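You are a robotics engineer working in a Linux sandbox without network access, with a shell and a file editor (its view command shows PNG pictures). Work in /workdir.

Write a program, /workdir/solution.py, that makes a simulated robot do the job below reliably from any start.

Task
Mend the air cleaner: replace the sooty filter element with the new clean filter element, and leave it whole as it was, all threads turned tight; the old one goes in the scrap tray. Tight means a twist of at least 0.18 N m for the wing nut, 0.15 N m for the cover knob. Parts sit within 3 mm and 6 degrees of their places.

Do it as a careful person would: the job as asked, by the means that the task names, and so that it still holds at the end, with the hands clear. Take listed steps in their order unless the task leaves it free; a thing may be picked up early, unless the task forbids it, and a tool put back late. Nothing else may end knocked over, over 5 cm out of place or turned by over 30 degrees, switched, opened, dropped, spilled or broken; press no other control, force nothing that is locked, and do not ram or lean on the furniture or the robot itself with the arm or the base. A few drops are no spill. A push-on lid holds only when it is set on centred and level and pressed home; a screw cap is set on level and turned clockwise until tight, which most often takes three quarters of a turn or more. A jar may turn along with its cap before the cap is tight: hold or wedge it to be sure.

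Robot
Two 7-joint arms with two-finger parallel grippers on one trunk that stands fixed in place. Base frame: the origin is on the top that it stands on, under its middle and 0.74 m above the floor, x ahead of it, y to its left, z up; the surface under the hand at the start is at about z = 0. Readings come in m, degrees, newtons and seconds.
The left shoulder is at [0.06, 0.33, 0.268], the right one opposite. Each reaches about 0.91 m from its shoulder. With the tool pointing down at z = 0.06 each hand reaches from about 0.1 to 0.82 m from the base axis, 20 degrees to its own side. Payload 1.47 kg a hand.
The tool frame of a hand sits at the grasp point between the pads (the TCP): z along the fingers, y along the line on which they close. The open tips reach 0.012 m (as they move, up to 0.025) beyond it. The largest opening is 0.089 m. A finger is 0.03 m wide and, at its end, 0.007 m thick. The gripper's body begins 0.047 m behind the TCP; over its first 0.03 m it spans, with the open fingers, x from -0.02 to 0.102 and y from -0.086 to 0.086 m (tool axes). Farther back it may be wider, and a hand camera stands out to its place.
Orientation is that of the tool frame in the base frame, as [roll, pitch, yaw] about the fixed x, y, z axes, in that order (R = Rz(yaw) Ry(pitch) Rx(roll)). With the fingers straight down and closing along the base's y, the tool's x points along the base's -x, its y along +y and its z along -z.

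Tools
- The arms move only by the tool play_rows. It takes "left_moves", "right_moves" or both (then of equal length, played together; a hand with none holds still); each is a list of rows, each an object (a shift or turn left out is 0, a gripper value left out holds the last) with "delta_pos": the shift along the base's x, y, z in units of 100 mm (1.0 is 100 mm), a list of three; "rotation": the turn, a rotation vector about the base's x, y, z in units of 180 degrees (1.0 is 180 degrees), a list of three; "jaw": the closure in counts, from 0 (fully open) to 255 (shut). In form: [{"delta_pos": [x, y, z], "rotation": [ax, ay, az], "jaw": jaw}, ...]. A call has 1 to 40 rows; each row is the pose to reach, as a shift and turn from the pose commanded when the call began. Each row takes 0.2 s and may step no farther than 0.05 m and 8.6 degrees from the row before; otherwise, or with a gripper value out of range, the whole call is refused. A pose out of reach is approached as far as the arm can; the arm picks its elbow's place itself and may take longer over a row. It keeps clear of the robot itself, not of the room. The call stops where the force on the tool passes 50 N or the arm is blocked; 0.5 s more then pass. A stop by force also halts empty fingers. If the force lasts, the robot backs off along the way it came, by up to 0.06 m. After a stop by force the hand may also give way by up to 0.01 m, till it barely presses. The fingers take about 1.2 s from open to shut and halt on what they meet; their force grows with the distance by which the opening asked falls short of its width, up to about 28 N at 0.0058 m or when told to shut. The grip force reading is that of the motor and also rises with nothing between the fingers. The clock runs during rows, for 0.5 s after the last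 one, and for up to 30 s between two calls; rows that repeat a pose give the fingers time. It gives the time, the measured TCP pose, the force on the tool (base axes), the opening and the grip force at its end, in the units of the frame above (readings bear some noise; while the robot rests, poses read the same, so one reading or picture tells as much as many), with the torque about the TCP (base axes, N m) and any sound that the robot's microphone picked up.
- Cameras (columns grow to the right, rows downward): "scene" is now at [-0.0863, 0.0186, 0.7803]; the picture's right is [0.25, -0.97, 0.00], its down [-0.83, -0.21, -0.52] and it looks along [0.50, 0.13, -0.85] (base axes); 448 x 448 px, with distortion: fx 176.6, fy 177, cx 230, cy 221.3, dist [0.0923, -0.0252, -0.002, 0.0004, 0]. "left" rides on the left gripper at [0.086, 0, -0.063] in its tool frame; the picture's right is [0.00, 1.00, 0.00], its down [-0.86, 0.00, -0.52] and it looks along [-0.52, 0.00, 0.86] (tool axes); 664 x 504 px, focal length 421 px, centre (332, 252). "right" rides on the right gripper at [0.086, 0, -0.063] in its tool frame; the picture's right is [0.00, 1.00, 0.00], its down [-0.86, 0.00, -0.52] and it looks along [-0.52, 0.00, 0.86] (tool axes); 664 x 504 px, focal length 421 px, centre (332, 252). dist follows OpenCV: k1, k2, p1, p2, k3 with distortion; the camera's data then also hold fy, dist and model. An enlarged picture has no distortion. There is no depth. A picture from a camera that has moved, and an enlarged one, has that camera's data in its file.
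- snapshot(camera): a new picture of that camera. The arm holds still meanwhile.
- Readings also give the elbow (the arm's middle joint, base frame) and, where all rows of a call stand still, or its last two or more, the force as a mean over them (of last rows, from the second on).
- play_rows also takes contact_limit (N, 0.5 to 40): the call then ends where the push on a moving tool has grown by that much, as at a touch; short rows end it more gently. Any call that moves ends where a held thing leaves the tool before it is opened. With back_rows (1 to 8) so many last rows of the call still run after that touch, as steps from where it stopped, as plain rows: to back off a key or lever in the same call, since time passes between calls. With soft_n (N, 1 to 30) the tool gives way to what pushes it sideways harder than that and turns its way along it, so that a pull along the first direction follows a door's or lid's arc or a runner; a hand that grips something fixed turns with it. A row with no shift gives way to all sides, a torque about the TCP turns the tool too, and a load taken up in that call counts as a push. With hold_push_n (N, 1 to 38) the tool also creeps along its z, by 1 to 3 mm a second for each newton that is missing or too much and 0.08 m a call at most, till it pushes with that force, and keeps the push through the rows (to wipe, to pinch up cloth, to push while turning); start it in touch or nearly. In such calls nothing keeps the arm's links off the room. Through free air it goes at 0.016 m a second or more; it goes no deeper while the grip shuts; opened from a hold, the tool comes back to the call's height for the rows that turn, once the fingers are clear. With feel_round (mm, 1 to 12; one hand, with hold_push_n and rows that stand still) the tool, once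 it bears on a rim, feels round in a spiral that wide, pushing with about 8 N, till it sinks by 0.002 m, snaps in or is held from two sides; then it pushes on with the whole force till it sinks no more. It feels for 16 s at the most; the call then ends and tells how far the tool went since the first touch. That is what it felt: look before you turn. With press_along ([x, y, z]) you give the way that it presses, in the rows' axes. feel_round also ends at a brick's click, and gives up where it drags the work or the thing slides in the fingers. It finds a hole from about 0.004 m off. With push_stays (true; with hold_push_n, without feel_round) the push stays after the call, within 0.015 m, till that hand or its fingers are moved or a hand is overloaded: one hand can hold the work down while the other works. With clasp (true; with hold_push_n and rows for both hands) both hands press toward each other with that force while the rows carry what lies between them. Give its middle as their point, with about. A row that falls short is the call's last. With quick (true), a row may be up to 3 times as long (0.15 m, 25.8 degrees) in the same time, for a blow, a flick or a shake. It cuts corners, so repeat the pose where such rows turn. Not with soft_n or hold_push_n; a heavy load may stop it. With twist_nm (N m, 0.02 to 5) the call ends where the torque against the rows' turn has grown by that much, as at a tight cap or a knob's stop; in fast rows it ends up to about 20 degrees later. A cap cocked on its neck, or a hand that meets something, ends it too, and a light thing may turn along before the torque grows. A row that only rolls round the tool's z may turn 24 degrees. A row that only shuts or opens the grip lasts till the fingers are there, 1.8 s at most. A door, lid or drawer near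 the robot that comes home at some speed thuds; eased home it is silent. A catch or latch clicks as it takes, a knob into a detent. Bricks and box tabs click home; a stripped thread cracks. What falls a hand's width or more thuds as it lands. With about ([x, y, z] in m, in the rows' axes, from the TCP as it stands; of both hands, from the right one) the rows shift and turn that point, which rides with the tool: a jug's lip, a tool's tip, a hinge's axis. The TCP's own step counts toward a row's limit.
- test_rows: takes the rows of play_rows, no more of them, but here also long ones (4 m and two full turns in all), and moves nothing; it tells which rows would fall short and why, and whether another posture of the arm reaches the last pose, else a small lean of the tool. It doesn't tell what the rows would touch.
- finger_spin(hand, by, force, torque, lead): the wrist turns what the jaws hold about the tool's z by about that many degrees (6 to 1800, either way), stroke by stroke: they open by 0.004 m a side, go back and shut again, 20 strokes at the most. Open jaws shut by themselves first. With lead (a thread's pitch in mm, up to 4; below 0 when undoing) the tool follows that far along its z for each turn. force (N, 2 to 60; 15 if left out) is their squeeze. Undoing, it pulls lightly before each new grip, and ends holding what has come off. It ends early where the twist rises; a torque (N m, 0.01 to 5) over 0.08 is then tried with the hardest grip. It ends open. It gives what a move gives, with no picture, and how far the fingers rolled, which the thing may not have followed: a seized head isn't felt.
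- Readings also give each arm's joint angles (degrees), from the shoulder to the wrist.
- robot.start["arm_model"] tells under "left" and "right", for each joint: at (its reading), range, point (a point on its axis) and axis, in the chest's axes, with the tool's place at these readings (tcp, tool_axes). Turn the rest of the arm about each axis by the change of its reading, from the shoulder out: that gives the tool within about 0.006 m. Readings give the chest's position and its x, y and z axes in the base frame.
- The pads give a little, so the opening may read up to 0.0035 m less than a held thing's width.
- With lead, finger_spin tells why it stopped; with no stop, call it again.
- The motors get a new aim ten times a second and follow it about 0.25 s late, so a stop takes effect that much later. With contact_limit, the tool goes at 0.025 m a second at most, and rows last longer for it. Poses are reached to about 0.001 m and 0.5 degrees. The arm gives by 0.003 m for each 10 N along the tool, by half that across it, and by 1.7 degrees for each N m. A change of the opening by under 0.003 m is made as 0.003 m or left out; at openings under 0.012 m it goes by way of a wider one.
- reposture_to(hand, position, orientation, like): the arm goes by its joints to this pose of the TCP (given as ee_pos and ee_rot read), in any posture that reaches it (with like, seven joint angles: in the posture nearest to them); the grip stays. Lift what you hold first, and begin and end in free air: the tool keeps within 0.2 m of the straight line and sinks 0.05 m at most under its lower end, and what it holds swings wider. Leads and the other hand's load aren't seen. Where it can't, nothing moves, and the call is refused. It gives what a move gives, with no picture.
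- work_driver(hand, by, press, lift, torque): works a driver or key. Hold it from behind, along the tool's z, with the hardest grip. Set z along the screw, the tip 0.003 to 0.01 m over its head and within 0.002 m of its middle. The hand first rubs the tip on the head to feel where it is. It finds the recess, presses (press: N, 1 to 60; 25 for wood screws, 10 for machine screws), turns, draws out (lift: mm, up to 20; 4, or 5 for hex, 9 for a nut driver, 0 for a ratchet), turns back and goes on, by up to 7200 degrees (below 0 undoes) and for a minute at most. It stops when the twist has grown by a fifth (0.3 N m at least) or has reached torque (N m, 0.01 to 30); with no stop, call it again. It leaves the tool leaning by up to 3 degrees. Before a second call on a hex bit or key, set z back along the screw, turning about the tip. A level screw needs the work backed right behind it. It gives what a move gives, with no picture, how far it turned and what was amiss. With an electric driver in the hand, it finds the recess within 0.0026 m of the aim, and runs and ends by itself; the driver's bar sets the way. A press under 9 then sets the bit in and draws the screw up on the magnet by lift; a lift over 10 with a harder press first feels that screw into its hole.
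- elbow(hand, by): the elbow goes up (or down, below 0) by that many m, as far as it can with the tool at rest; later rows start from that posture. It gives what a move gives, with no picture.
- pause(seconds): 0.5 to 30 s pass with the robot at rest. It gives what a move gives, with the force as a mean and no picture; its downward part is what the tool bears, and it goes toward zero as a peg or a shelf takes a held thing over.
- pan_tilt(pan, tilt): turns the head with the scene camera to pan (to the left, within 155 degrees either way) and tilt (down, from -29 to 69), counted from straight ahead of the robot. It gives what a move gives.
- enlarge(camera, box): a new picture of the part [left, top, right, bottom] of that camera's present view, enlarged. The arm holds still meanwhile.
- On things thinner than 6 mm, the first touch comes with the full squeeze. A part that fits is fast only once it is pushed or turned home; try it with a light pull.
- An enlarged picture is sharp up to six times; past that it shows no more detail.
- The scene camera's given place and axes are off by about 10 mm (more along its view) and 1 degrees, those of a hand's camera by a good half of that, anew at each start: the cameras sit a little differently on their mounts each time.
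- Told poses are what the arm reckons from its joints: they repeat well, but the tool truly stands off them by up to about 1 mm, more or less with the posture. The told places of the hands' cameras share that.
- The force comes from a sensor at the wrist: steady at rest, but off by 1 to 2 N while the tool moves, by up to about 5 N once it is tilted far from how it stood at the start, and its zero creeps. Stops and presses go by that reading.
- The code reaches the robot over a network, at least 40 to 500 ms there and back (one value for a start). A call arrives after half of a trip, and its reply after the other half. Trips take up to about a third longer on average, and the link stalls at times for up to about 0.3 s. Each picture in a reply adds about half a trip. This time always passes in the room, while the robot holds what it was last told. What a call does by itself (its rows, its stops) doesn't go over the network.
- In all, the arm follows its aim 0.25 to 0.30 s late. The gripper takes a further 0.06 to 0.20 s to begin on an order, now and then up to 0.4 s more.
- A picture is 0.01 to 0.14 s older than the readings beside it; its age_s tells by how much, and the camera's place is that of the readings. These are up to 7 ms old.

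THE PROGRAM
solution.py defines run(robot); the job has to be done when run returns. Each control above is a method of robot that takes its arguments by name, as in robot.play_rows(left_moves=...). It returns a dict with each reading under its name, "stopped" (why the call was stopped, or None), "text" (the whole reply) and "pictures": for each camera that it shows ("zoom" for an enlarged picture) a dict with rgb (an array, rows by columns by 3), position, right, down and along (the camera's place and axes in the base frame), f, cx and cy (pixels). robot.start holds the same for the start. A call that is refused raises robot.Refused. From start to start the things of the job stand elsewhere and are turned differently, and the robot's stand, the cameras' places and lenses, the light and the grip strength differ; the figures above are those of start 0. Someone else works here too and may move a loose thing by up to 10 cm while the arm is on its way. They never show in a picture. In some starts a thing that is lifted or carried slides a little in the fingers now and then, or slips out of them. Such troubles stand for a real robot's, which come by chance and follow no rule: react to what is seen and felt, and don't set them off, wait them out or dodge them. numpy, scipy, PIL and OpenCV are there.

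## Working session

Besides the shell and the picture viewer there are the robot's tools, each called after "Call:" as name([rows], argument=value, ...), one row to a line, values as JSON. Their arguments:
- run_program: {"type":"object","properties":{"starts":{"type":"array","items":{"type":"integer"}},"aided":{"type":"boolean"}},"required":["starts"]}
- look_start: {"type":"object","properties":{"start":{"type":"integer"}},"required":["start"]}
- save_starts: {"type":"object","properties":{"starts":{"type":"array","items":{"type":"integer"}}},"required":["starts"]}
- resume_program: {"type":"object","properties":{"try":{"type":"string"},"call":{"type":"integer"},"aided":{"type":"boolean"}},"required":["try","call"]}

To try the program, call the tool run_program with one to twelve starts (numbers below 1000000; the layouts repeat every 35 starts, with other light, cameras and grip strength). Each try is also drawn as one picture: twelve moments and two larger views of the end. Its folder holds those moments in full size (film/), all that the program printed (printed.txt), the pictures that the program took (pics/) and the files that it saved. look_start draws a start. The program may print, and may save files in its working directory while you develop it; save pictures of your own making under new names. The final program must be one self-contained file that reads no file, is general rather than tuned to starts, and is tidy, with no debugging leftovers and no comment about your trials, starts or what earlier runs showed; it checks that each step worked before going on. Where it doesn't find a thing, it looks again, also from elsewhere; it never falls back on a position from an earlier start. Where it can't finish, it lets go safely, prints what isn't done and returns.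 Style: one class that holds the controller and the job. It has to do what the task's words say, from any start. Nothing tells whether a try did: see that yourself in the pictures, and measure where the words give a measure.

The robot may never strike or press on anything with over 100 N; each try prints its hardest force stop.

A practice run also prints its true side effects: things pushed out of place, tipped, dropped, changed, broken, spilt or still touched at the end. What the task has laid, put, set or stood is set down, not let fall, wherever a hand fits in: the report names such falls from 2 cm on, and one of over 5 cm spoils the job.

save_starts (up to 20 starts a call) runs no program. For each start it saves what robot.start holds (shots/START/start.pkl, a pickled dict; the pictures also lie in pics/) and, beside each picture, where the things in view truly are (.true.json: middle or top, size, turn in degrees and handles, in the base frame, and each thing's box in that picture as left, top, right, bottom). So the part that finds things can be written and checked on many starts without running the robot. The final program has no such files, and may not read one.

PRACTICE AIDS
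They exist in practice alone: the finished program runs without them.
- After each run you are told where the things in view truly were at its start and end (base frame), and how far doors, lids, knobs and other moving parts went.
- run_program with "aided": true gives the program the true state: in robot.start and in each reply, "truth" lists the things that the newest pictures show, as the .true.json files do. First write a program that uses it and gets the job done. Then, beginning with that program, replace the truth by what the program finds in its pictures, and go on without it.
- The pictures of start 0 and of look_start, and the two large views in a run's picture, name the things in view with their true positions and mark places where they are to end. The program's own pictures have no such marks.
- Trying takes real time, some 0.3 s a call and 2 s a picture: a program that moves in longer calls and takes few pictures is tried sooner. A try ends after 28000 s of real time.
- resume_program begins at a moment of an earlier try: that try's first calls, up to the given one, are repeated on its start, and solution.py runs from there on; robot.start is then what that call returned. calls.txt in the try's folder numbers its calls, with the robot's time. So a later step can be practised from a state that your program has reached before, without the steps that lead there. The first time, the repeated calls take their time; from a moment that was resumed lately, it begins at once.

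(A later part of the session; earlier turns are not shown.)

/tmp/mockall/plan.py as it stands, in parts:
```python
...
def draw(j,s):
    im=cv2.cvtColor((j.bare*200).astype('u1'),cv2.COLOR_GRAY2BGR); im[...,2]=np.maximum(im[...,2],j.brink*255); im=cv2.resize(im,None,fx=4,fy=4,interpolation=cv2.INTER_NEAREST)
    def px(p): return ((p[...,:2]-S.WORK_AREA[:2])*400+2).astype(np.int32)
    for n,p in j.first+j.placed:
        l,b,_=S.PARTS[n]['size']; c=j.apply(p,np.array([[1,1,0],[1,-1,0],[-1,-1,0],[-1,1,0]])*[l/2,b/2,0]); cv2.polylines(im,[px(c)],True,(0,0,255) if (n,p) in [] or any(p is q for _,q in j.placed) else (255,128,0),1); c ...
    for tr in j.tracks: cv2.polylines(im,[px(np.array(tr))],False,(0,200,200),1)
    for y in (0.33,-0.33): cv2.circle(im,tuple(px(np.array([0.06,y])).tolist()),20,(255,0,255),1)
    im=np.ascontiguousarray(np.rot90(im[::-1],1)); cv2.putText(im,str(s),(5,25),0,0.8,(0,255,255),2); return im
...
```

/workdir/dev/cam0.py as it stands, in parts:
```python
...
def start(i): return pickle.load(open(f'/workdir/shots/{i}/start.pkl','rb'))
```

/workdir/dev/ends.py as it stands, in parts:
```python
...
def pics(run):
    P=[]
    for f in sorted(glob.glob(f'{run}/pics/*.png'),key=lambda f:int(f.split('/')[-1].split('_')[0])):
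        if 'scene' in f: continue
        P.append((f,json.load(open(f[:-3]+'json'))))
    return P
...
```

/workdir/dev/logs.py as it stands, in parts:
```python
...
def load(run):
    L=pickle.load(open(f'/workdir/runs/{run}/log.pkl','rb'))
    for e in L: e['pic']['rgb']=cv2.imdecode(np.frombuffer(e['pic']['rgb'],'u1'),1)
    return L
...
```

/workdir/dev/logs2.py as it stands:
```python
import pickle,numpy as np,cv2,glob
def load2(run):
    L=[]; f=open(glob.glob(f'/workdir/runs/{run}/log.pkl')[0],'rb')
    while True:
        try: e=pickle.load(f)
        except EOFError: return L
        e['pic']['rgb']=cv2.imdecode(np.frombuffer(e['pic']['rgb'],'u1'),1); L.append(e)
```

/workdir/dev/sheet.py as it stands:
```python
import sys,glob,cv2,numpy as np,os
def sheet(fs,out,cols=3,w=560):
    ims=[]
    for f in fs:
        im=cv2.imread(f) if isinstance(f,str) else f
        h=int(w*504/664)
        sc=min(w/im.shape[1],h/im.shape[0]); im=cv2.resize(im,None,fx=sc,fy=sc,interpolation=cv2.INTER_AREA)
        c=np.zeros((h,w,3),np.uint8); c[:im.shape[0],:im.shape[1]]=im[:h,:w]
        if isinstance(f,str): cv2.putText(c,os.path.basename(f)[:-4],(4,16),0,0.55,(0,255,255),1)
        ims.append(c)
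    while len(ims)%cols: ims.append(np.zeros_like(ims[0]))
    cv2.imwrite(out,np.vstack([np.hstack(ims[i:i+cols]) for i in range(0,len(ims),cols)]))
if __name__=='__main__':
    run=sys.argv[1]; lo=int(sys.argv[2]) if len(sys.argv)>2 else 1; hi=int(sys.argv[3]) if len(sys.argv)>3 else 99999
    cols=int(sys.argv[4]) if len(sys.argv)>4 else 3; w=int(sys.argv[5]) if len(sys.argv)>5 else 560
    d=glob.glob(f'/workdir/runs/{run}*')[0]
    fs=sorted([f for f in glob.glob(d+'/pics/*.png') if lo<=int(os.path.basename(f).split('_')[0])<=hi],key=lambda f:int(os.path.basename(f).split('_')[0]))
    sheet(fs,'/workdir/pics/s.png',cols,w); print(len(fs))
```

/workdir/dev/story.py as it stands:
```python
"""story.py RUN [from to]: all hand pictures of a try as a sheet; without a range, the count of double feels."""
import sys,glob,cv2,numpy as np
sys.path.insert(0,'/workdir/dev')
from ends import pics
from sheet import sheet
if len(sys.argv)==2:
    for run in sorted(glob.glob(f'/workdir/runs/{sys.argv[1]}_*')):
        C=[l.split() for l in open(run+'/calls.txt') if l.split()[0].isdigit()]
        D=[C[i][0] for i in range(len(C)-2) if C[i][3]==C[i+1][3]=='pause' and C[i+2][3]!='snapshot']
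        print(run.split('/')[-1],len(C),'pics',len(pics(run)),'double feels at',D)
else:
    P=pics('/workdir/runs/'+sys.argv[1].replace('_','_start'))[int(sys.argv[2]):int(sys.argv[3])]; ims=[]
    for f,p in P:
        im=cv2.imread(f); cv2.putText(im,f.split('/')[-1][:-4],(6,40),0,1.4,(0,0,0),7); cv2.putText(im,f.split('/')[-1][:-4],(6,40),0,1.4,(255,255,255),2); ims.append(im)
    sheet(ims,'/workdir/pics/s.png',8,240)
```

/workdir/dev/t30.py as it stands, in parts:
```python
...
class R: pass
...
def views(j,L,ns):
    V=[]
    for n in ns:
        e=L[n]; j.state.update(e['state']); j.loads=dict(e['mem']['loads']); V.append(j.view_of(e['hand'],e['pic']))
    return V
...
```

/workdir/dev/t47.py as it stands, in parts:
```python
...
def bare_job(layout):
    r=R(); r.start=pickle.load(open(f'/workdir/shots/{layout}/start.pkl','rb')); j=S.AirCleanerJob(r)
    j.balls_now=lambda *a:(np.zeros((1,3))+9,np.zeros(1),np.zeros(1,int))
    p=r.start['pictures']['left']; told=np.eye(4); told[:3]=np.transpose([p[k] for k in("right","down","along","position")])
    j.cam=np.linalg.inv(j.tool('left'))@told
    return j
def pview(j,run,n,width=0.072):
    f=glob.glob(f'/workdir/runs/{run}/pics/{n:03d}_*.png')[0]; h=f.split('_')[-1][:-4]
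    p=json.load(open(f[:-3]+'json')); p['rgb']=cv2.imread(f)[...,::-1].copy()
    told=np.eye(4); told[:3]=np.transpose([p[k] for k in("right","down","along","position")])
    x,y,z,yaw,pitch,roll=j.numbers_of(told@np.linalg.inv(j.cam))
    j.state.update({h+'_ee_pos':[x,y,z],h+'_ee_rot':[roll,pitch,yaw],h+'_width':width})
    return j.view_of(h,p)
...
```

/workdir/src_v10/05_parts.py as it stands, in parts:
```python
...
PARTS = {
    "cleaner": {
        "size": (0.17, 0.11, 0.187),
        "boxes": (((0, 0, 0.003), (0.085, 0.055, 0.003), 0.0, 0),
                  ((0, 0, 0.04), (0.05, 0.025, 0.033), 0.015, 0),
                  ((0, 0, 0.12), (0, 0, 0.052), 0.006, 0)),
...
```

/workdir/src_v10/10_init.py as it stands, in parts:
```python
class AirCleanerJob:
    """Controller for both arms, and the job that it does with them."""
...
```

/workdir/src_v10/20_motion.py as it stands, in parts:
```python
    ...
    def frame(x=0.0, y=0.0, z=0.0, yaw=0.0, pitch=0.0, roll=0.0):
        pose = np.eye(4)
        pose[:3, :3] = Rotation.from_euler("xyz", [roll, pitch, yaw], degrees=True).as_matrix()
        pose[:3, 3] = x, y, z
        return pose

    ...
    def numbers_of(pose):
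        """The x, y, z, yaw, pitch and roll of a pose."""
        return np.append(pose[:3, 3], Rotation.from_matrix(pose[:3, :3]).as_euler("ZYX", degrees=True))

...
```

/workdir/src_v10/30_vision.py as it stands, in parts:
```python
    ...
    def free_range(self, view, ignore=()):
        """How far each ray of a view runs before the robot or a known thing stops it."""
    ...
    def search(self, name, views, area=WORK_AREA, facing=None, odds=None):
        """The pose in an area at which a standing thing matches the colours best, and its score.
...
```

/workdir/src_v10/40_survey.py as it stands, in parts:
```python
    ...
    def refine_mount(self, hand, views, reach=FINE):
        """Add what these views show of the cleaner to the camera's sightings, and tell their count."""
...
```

View /workdir/pics/s.png

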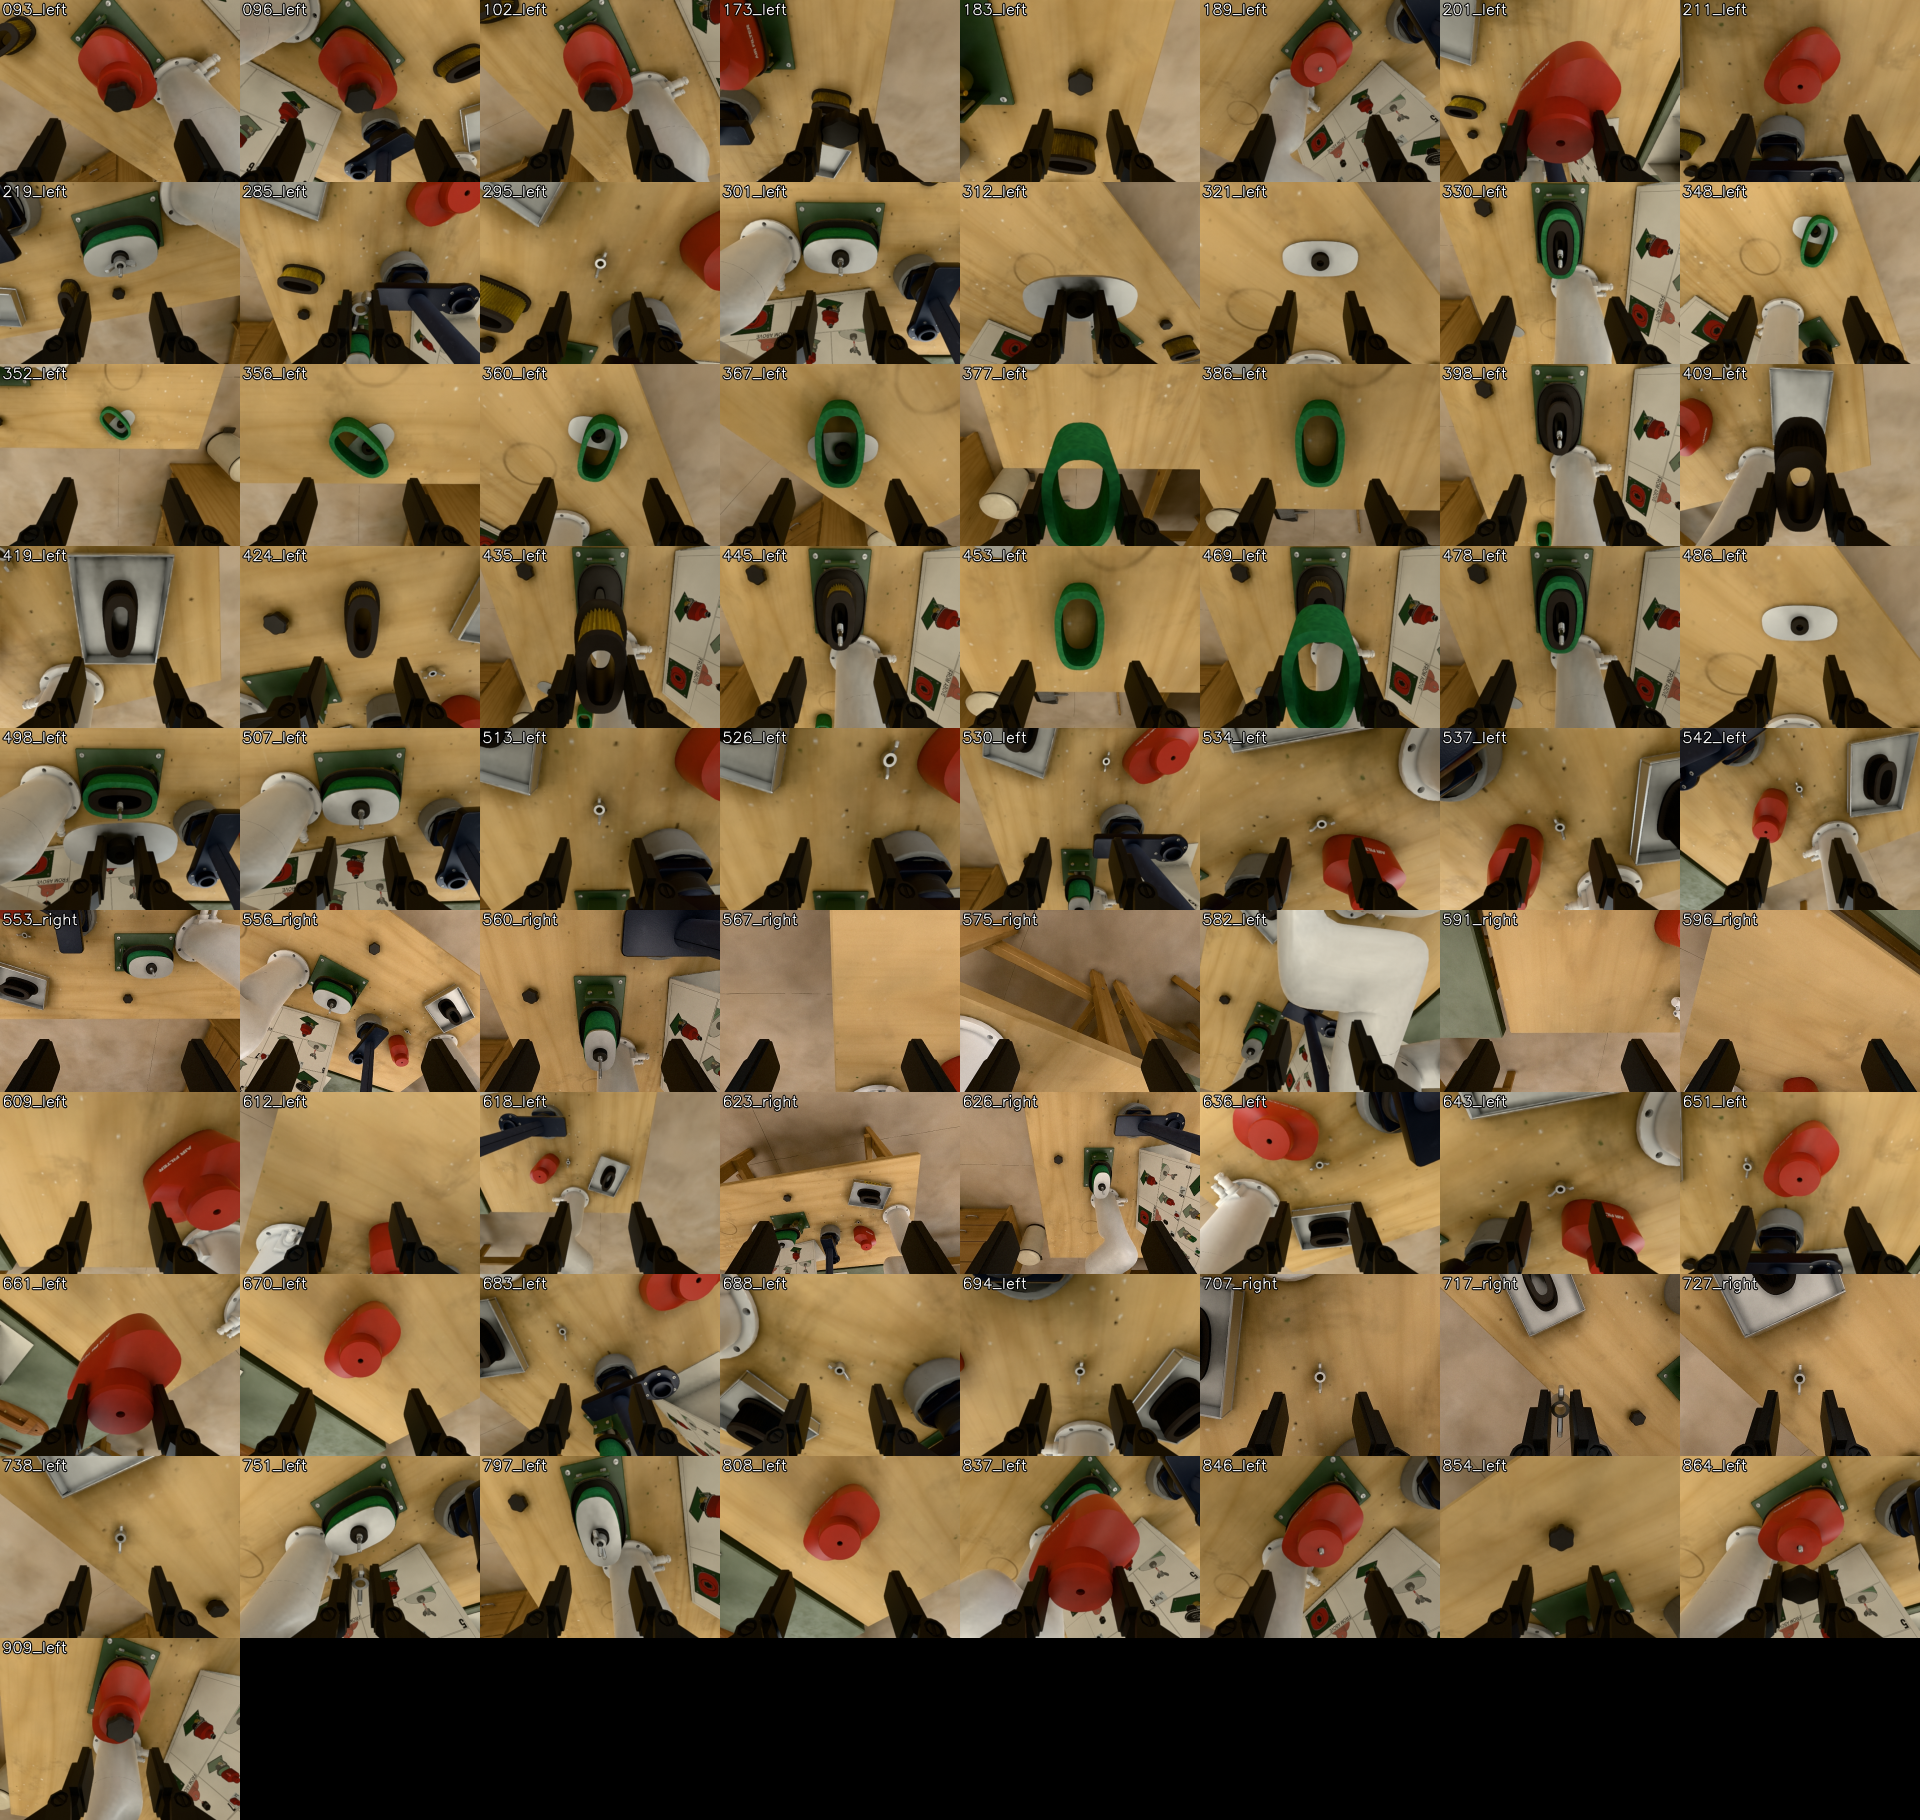

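```bash
cd /workdir; python3 - <<'E'
import sys; sys.path.insert(0,'dev')
from ends import *
np.set_printoptions(precision=3,suppress=True)
for f,p in pics('runs/042_start1021'):
    n=int(f.split('/')[-1].split('_')[0])
    if 505<n<740:
        pos,al,dn=map(np.array,(p['position'],p['along'],p['down']))
        z=-0.52*dn+0.86*al; x=-0.86*dn-0.52*al; tcp=pos-0.086*x+0.063*z
        print(f.split('/')[-1],'tcp',tcp,'z',z,'centre hits',(pos-al*pos[2]/al[2])[:2])
E
sed -n 462,560p runs/042_start1021/calls.txt | awk '{printf "%s %s %s; ",$1,$2,substr($4,1,4)}'
```

```text
507_left.png tcp [0.101 0.182 0.233] z [ 0.004  0.002 -1.005] centre hits [0.01  0.188]
513_left.png tcp [ 0.1   -0.089  0.109] z [-0.003  0.007 -1.005] centre hits [ 0.1  -0.07]
526_left.png tcp [ 0.101 -0.088  0.109] z [ 0.004 -0.001 -1.005] centre hits [ 0.102 -0.071]
530_left.png tcp [ 0.101 -0.118  0.261] z [ 0.004 -0.002 -1.005] centre hits [ 0.102 -0.009]
534_left.png tcp [ 0.075 -0.16   0.119] z [-0.001  0.001 -1.005] centre hits [ 0.054 -0.148]
537_left.png tcp [ 0.065 -0.119  0.119] z [ 0.004 -0.004 -1.005] centre hits [ 0.054 -0.139]
542_left.png tcp [ 0.063 -0.124  0.261] z [ 0.004  0.002 -1.005] centre hits [ 0.009 -0.218]
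553_right.png tcp [0.073 0.111 0.4  ] z [ 0.002  0.001 -1.005] centre hits [0.268 0.111]
556_right.png tcp [0.242 0.181 0.4  ] z [ 0.004 -0.    -1.005] centre hits [0.076 0.083]
560_right.png tcp [0.102 0.061 0.24 ] z [-0.     0.002 -1.005] centre hits [0.102 0.159]
567_right.png tcp [-0.222 -0.408  0.117] z [-0.002 -0.002 -1.005] centre hits [-0.199 -0.409]
575_right.png tcp [-0.043 -0.513  0.118] z [-0.    -0.002 -1.005] centre hits [-0.054 -0.493]
582_left.png tcp [ 0.063 -0.174  0.381] z [ 0.001 -0.001 -1.005] centre hits [-0.028 -0.017]
591_right.png tcp [-0.234 -0.26   0.198] z [ 0.002  0.001 -1.005] centre hits [-0.234 -0.331]
596_right.png tcp [-0.26  -0.304  0.118] z [ 0.002  0.003 -1.005] centre hits [-0.239 -0.292]
609_left.png tcp [-0.127 -0.167  0.119] z [ 0.002  0.    -1.005] centre hits [-0.127 -0.191]
612_left.png tcp [-0.155 -0.301  0.119] z [-0.001 -0.001 -1.005] centre hits [-0.135 -0.29 ]
618_left.png tcp [0.171 0.001 0.481] z [-0.002  0.003 -1.005] centre hits [ 0.17 -0.24]
623_right.png tcp [ 0.522 -0.14   0.48 ] z [ 0.001  0.    -1.005] centre hits [ 0.284 -0.098]
626_right.png tcp [0.172 0.001 0.48 ] z [ 0.003  0.005 -1.005] centre hits [0.173 0.246]
636_left.png tcp [ 0.024 -0.133  0.199] z [-0.    -0.    -1.005] centre hits [ 0.086 -0.169]
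643_left.png tcp [ 0.075 -0.163  0.118] z [ 0.001  0.003 -1.005] centre hits [ 0.055 -0.151]
651_left.png tcp [-0.04  -0.17   0.173] z [-0.001 -0.    -1.005] centre hits [-0.04  -0.113]
661_left.png tcp [-0.18  -0.13   0.302] z [ 0.004  0.001 -1.005] centre hits [-0.273 -0.225]
670_left.png tcp [-0.181 -0.131  0.173] z [-0.005  0.002 -1.005] centre hits [-0.222 -0.17 ]
683_left.png tcp [-0.027 -0.123  0.245] z [-0.    -0.001 -1.005] centre hits [ 0.022 -0.037]
688_left.png tcp [ 0.022 -0.162  0.119] z [ 0.002 -0.    -1.005] centre hits [ 0.043 -0.151]
694_left.png tcp [ 0.047 -0.118  0.119] z [ 0.    -0.    -1.005] centre hits [ 0.047 -0.142]
707_right.png tcp [ 0.051 -0.141  0.112] z [-0.047 -0.343 -0.943] centre hits [ 0.048 -0.161]
717_right.png tcp [ 0.286 -0.075  0.241] z [-0.235 -0.243 -0.946] centre hits [ 0.292 -0.071]
727_right.png tcp [ 0.287 -0.074  0.11 ] z [-0.243 -0.237 -0.946] centre hits [ 0.272 -0.088]
738_left.png tcp [ 0.28  -0.078  0.109] z [ 0.001  0.001 -1.005] centre hits [ 0.293 -0.065]
462 981.1 play; 463 983.8 play; 464 985.6 play; 465 986.9 paus; 466 988.2 paus; 467 990.1 play; 468 992.0 play; 469 993.0 play; 470 994.2 play; 471 995.5 paus; 472 995.8 snap; 473 999.1 play; 474 1000.4 play; 475 1001.7 paus; 476 1002.0 snap; 477 1005.2 play; 478 1006.9 play; 479 1008.2 paus; 480 1008.5 snap; 481 1012.3 play; 482 1013.5 paus; 483 1013.9 snap; 484 1033.0 play; 485 1034.4 play; 486 1035.7 paus; 487 1036.1 snap; 488 1041.1 play; 489 1042.4 play; 490 1045.6 repo; 491 1048.6 repo; 492 1051.0 repo; 493 1053.1 repo; 494 1054.1 play; 495 1061.5 play; 496 1062.6 play; 497 1063.9 paus; 498 1064.2 snap; 499 1069.5 play; 500 1070.9 paus; 501 1071.2 snap; 502 1077.8 repo; 503 1079.8 play; 504 1081.1 paus; 505 1081.4 snap; 506 1089.0 test; 507 1090.3 play; 508 1098.0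 play; 509 1099.9 play; 510 1101.2 paus; 511 1101.5 snap; 512 1107.5 play; 513 1108.7 play; 514 1111.5 repo; 515 1114.4 repo; 516 1115.0 test; 517 1117.3 play; 518 1118.5 paus; 519 1118.8 snap; 520 1135.9 repo; 521 1138.8 repo; 522 1139.4 test; 523 1141.4 play; 524 1142.8 play; 525 1144.1 paus; 526 1144.4 snap; 527 1151.5 repo; 528 1154.6 repo; 529 1157.4 test; 530 1158.8 play; 531 1164.9 play; 532 1166.3 play; 533 1167.7 paus; 534 1168.0 snap; 535 1173.6 play; 536 1177.0 repo; 537 1179.7 play; 538 1181.0 paus; 539 1181.4 snap; 540 1195.8 play; 541 1197.1 play; 542 1199.8 repo; 543 1202.2 repo; 544 1204.3 repo; 545 1207.5 repo; 546 1209.6 repo; 547 1216.6 repo; 548 1219.8 repo; 549 1222.4 play; 550 1223.7 paus; 551 1224.1 snap; 552 1229.4 play; 553 1230.8 paus; 554 1231.0 snap; 555 1245.6 play; 556 1247.8 play; 557 1249.8 play; 558 1254.7 repo; 559 1256.0 paus; 560 1256.3 snap; 
```

```bash
cd /workdir; python3 dev/story.py 042_1020 19 90; cp pics/s.png pics/s1.png; python3 dev/story.py 042_1019 19 90; cp pics/s.png pics/s2.png
```

```text
(no output)
```

View /workdir/pics/s1.png

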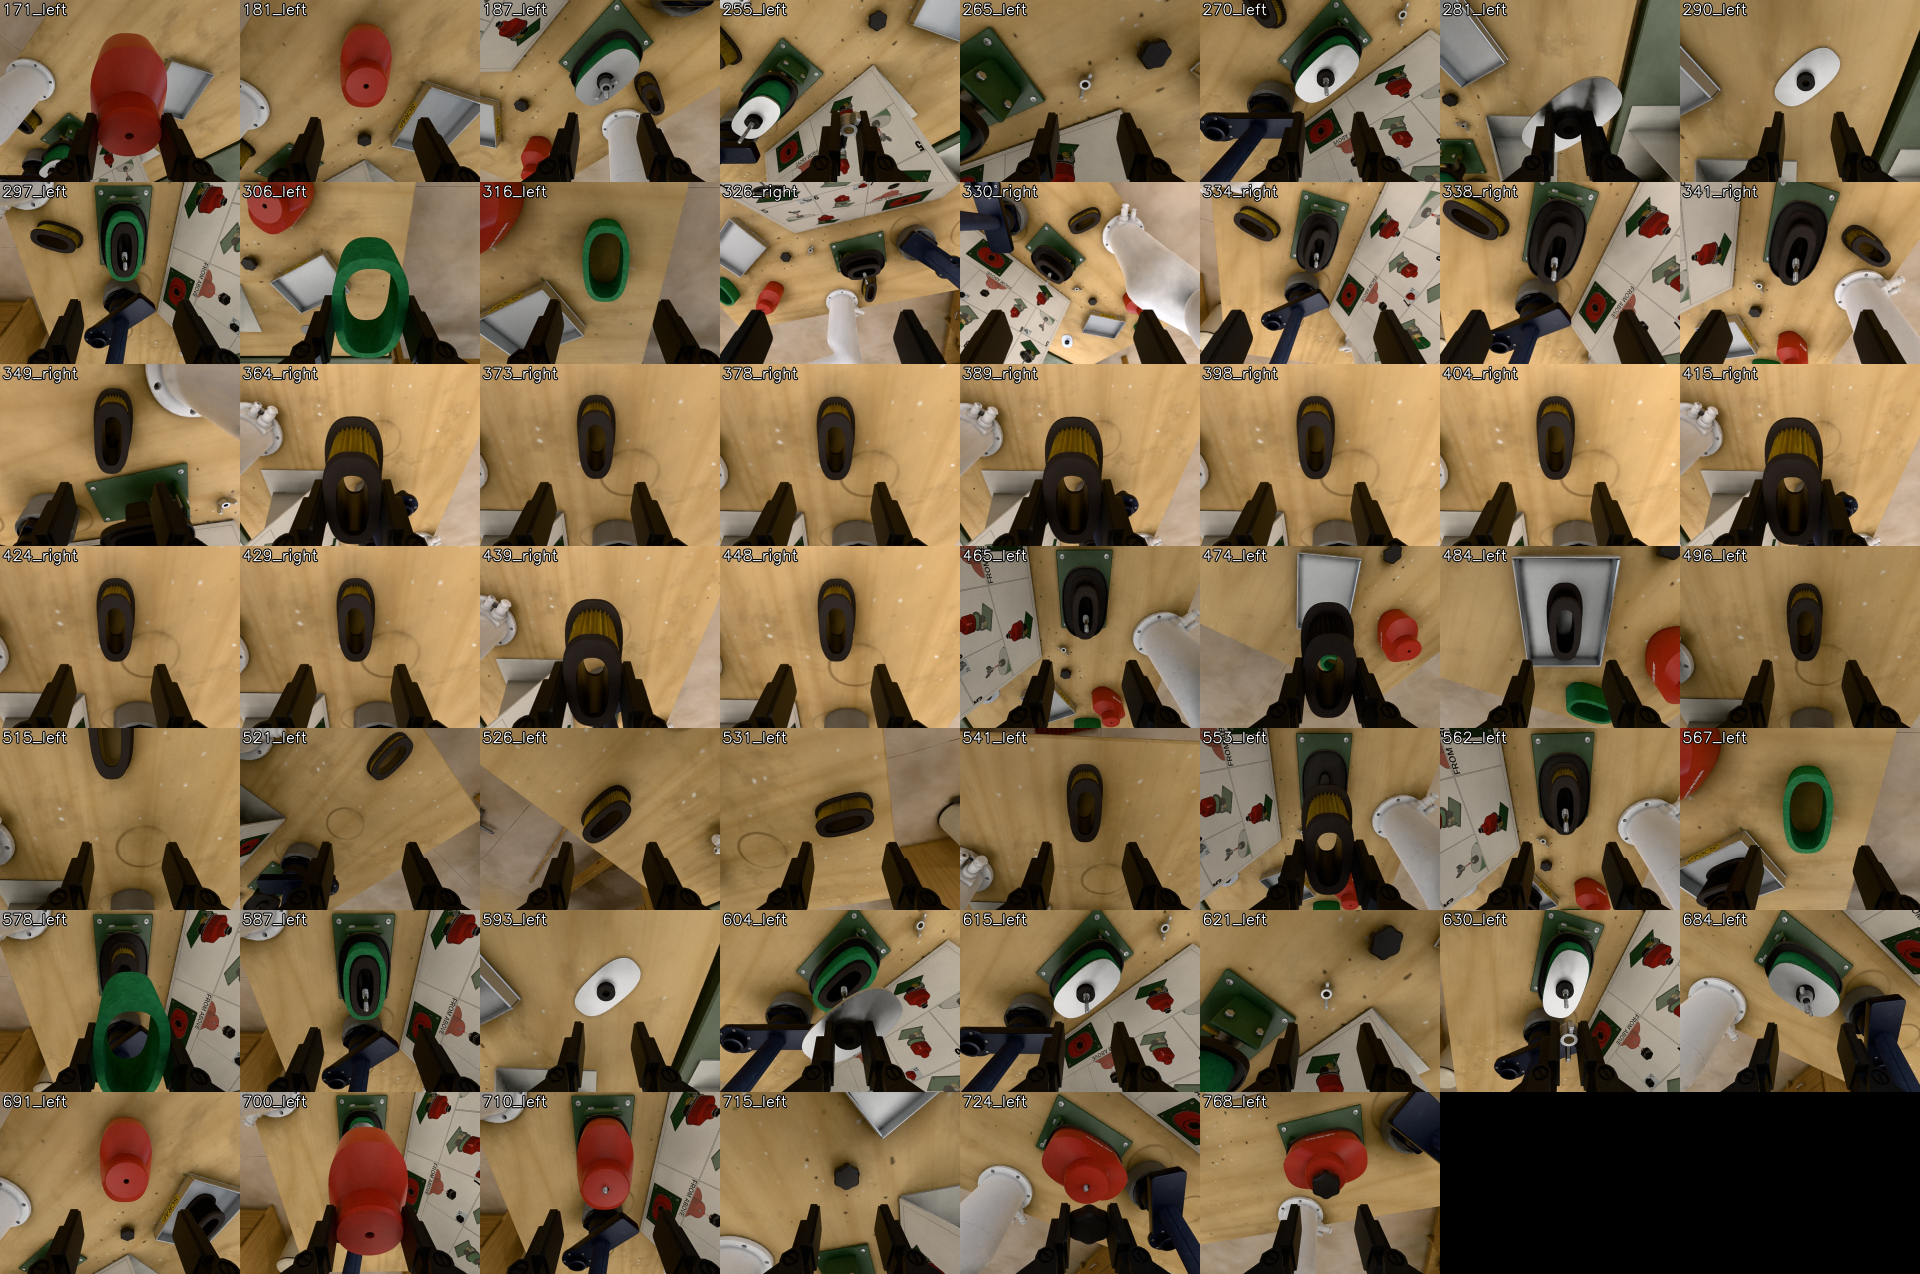

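View /workdir/pics/s2.png

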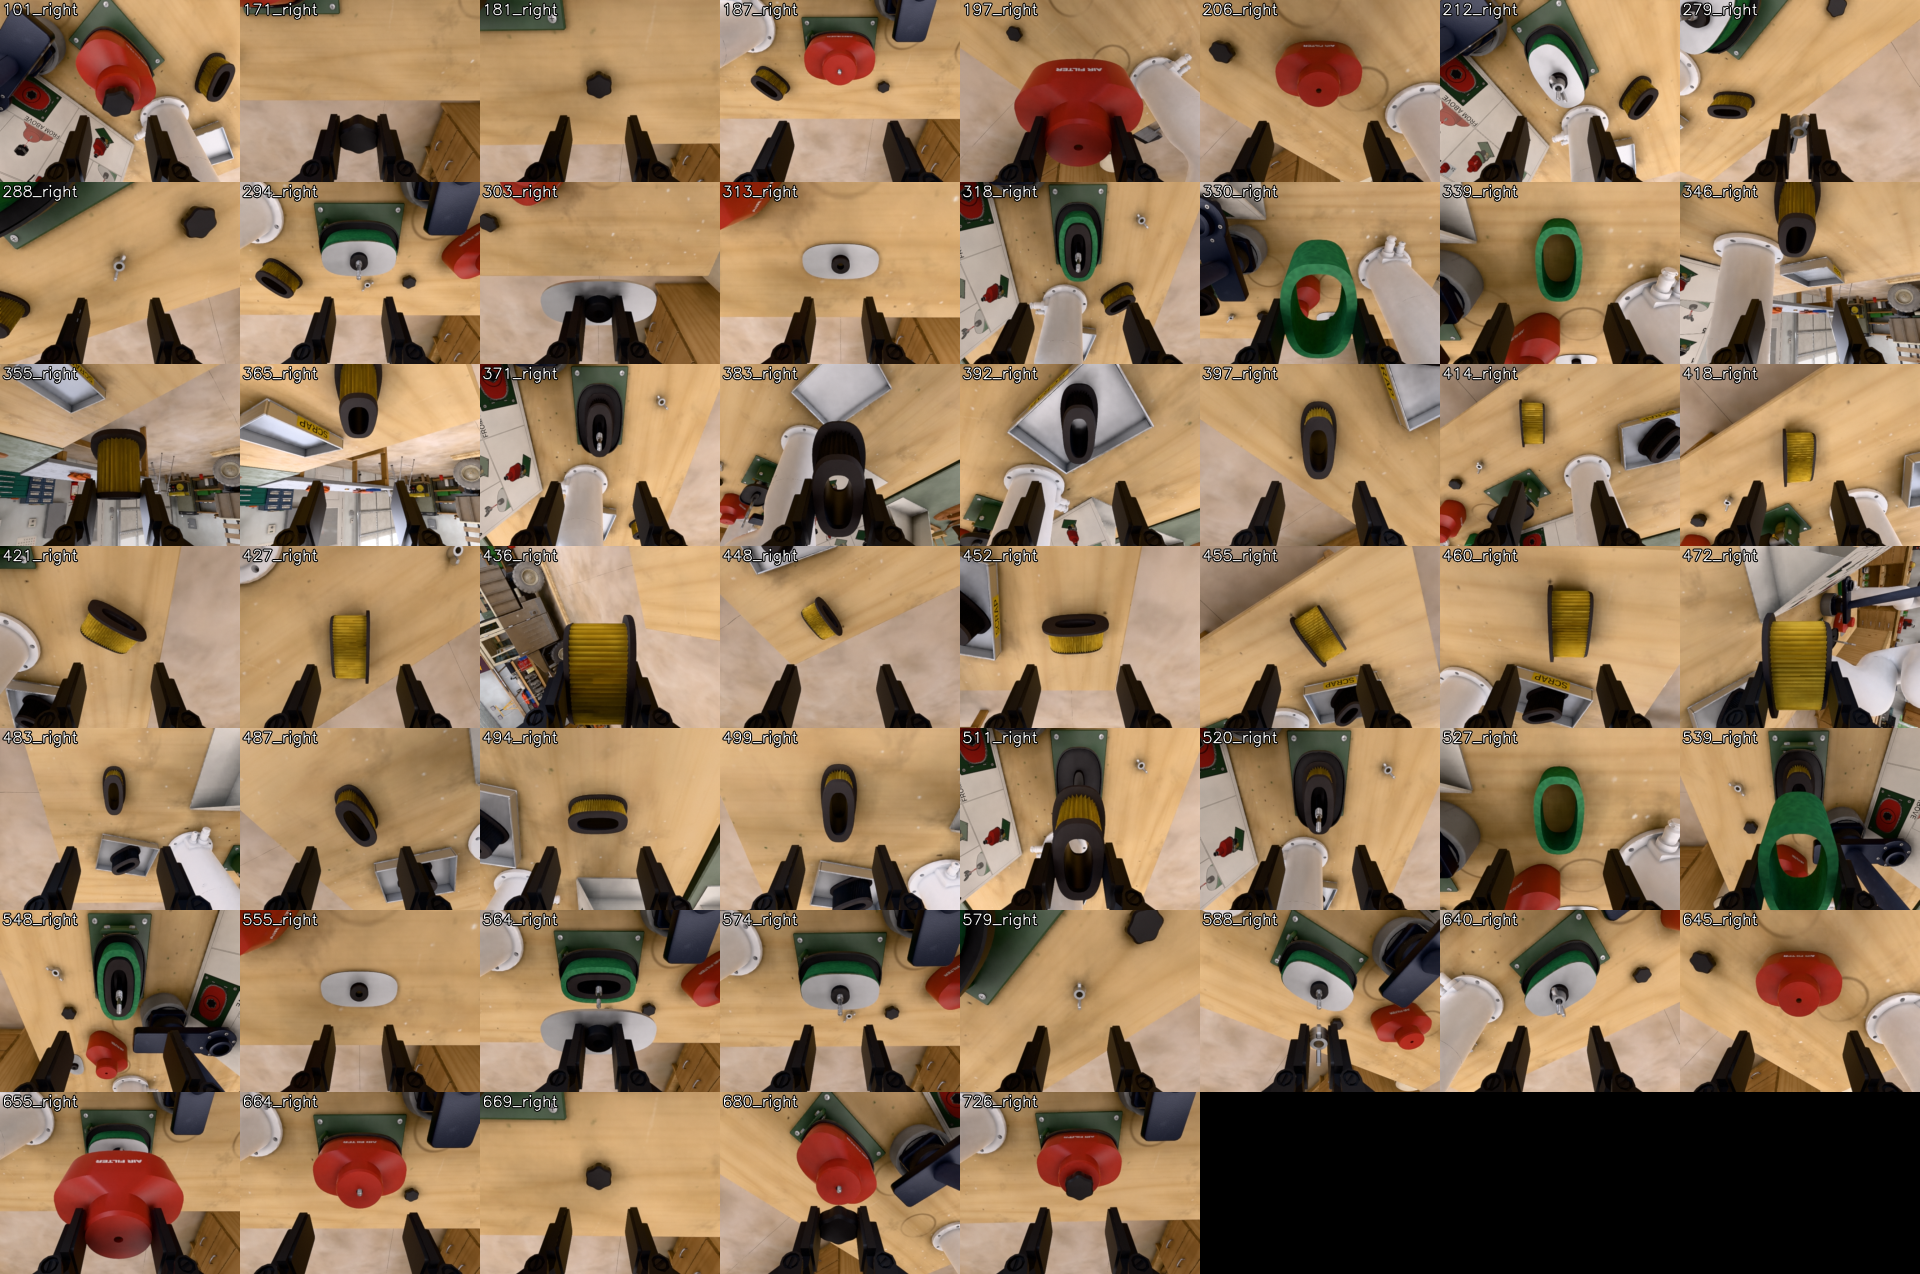

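```bash
cd /workdir/dev; cat > t51.py <<'E'
from t47 import *
run='042_start1021'; j=bare_job(1021%35)
j.stack={k:j.frame(z=S.PARTS[k]['seat']) for k in('new element','sleeve','plate')}
j.things={'cleaner':j.frame(0.1,0.18,0,90),'tray':j.frame(0.206,-0.211,0,70)}
V={n:pview(j,run,n,0.05) for n in(478,507,526,530,534,537,542,582,618)}
j.sightings['left']=[]; j.refine_mount('left',[V[n] for n in(478,507,530,582)],S.COARSE); print(j.numbers_of(j.mounts['left']))
cover,sc=j.search('cover',[V[530],V[542]],(-.2,-.3,.1,0)); print(j.numbers_of(cover),sc); j.things['cover']=cover
for ns in([526],[526,530],[542],[542,582],[542,582,618]):
    v=[V[n] for n in ns]
    a,s=j.search('nut',v,(0.03,-0.17,0.07,-0.13)); b,t=j.search('nut',v,(-.25,-.45,.35,.15)); print(ns,j.numbers_of(a)[[0,1,3]],round(s,2),j.numbers_of(b)[[0,1,3]],round(t,2))
sheet([draw(j,V[542],'nut',a),np.clip(V[542]['rgb'],0,255).astype('u1')[...,::-1]]+[np.dstack([V[542]['colours'][k]*255]*3).astype('u1') for k in('steel','wood')],'/workdir/pics/s.png',4,480)
E
python3 t51.py
```

```text
[-0.001  0.001 -0.011 -0.352  0.352 -0.392]
[-0.036 -0.164  0.    36.     0.     0.   ] 0.6680565476417542
[526] [ 0.048 -0.149 78.   ] 0.7 [ 0.05  -0.147 90.   ] 0.68
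[526, 530] [ 0.048 -0.149 84.   ] 0.8 [ 0.05  -0.147 90.   ] 0.76
[542] [ 0.048 -0.149 90.   ] 0.73 [ 0.053 -0.144 66.   ] 0.69
[542, 582] [ 0.048 -0.149 90.   ] 0.81 [ 0.053 -0.141 72.   ] 0.8
[542, 582, 618] [ 0.048 -0.149 84.   ] 0.87 [ 0.047 -0.15  90.   ] 0.81
```

View /workdir/pics/s.png

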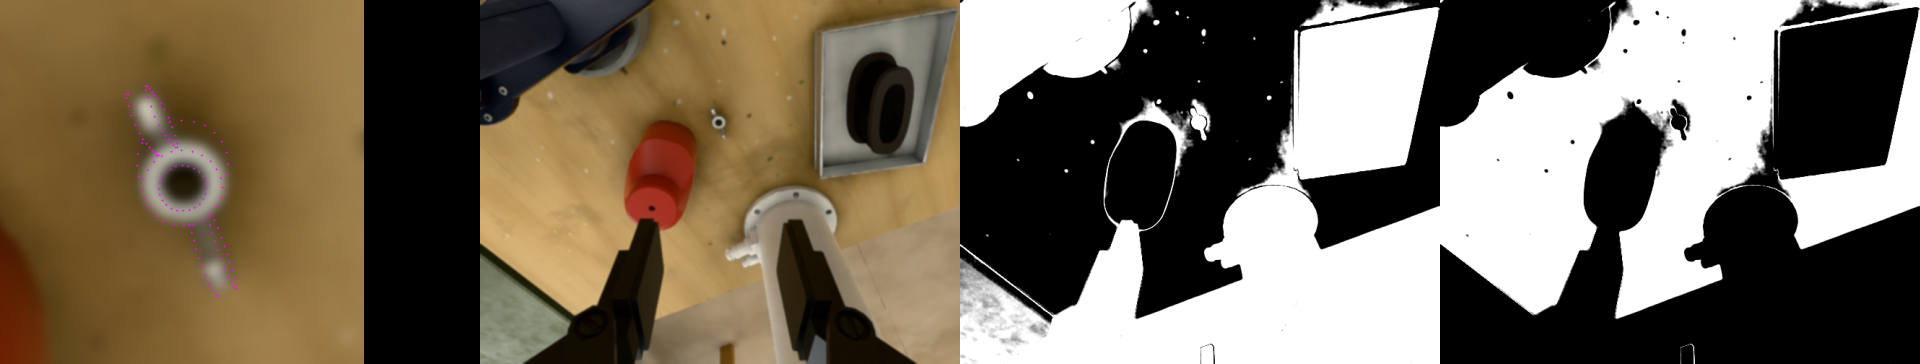

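```bash
cd /workdir/dev; cat > t52.py <<'E'
from t30 import *
ims=[]
for run,ns in(('040_start213',(20,27)),('040_start231',(40,25)),('040_start237',(26,30)),('040_start224',(24,22)),('040_start218',(22,25))):
    s=int(run.split('start')[1]); L=load2(run)
    r=R(); r.start=pickle.load(open(f'/workdir/shots/{s%35}/start.pkl','rb')); j=S.AirCleanerJob(r)
    for n in ns:
        m=L[n]['mem']; j.__dict__.update(m); j.things=dict(j.things); j.stack=dict(j.stack)
        v=views(j,L,[n])[0]; d=j.free_range(v)
        im=np.ascontiguousarray(np.clip(v['rgb']*1.3,0,255).astype('u1')[...,::-1])
        mask=cv2.resize((d<0.14).astype('u1'),None,fx=4,fy=4,interpolation=cv2.INTER_NEAREST)
        cv2.drawContours(im,cv2.findContours(mask,cv2.RETR_LIST,cv2.CHAIN_APPROX_NONE)[0],-1,(255,0,255),1); ims.append(im[250:])
sheet(ims,'/workdir/pics/s.png',2,664)
E
python3 t52.py
```

```text
(no output)
```

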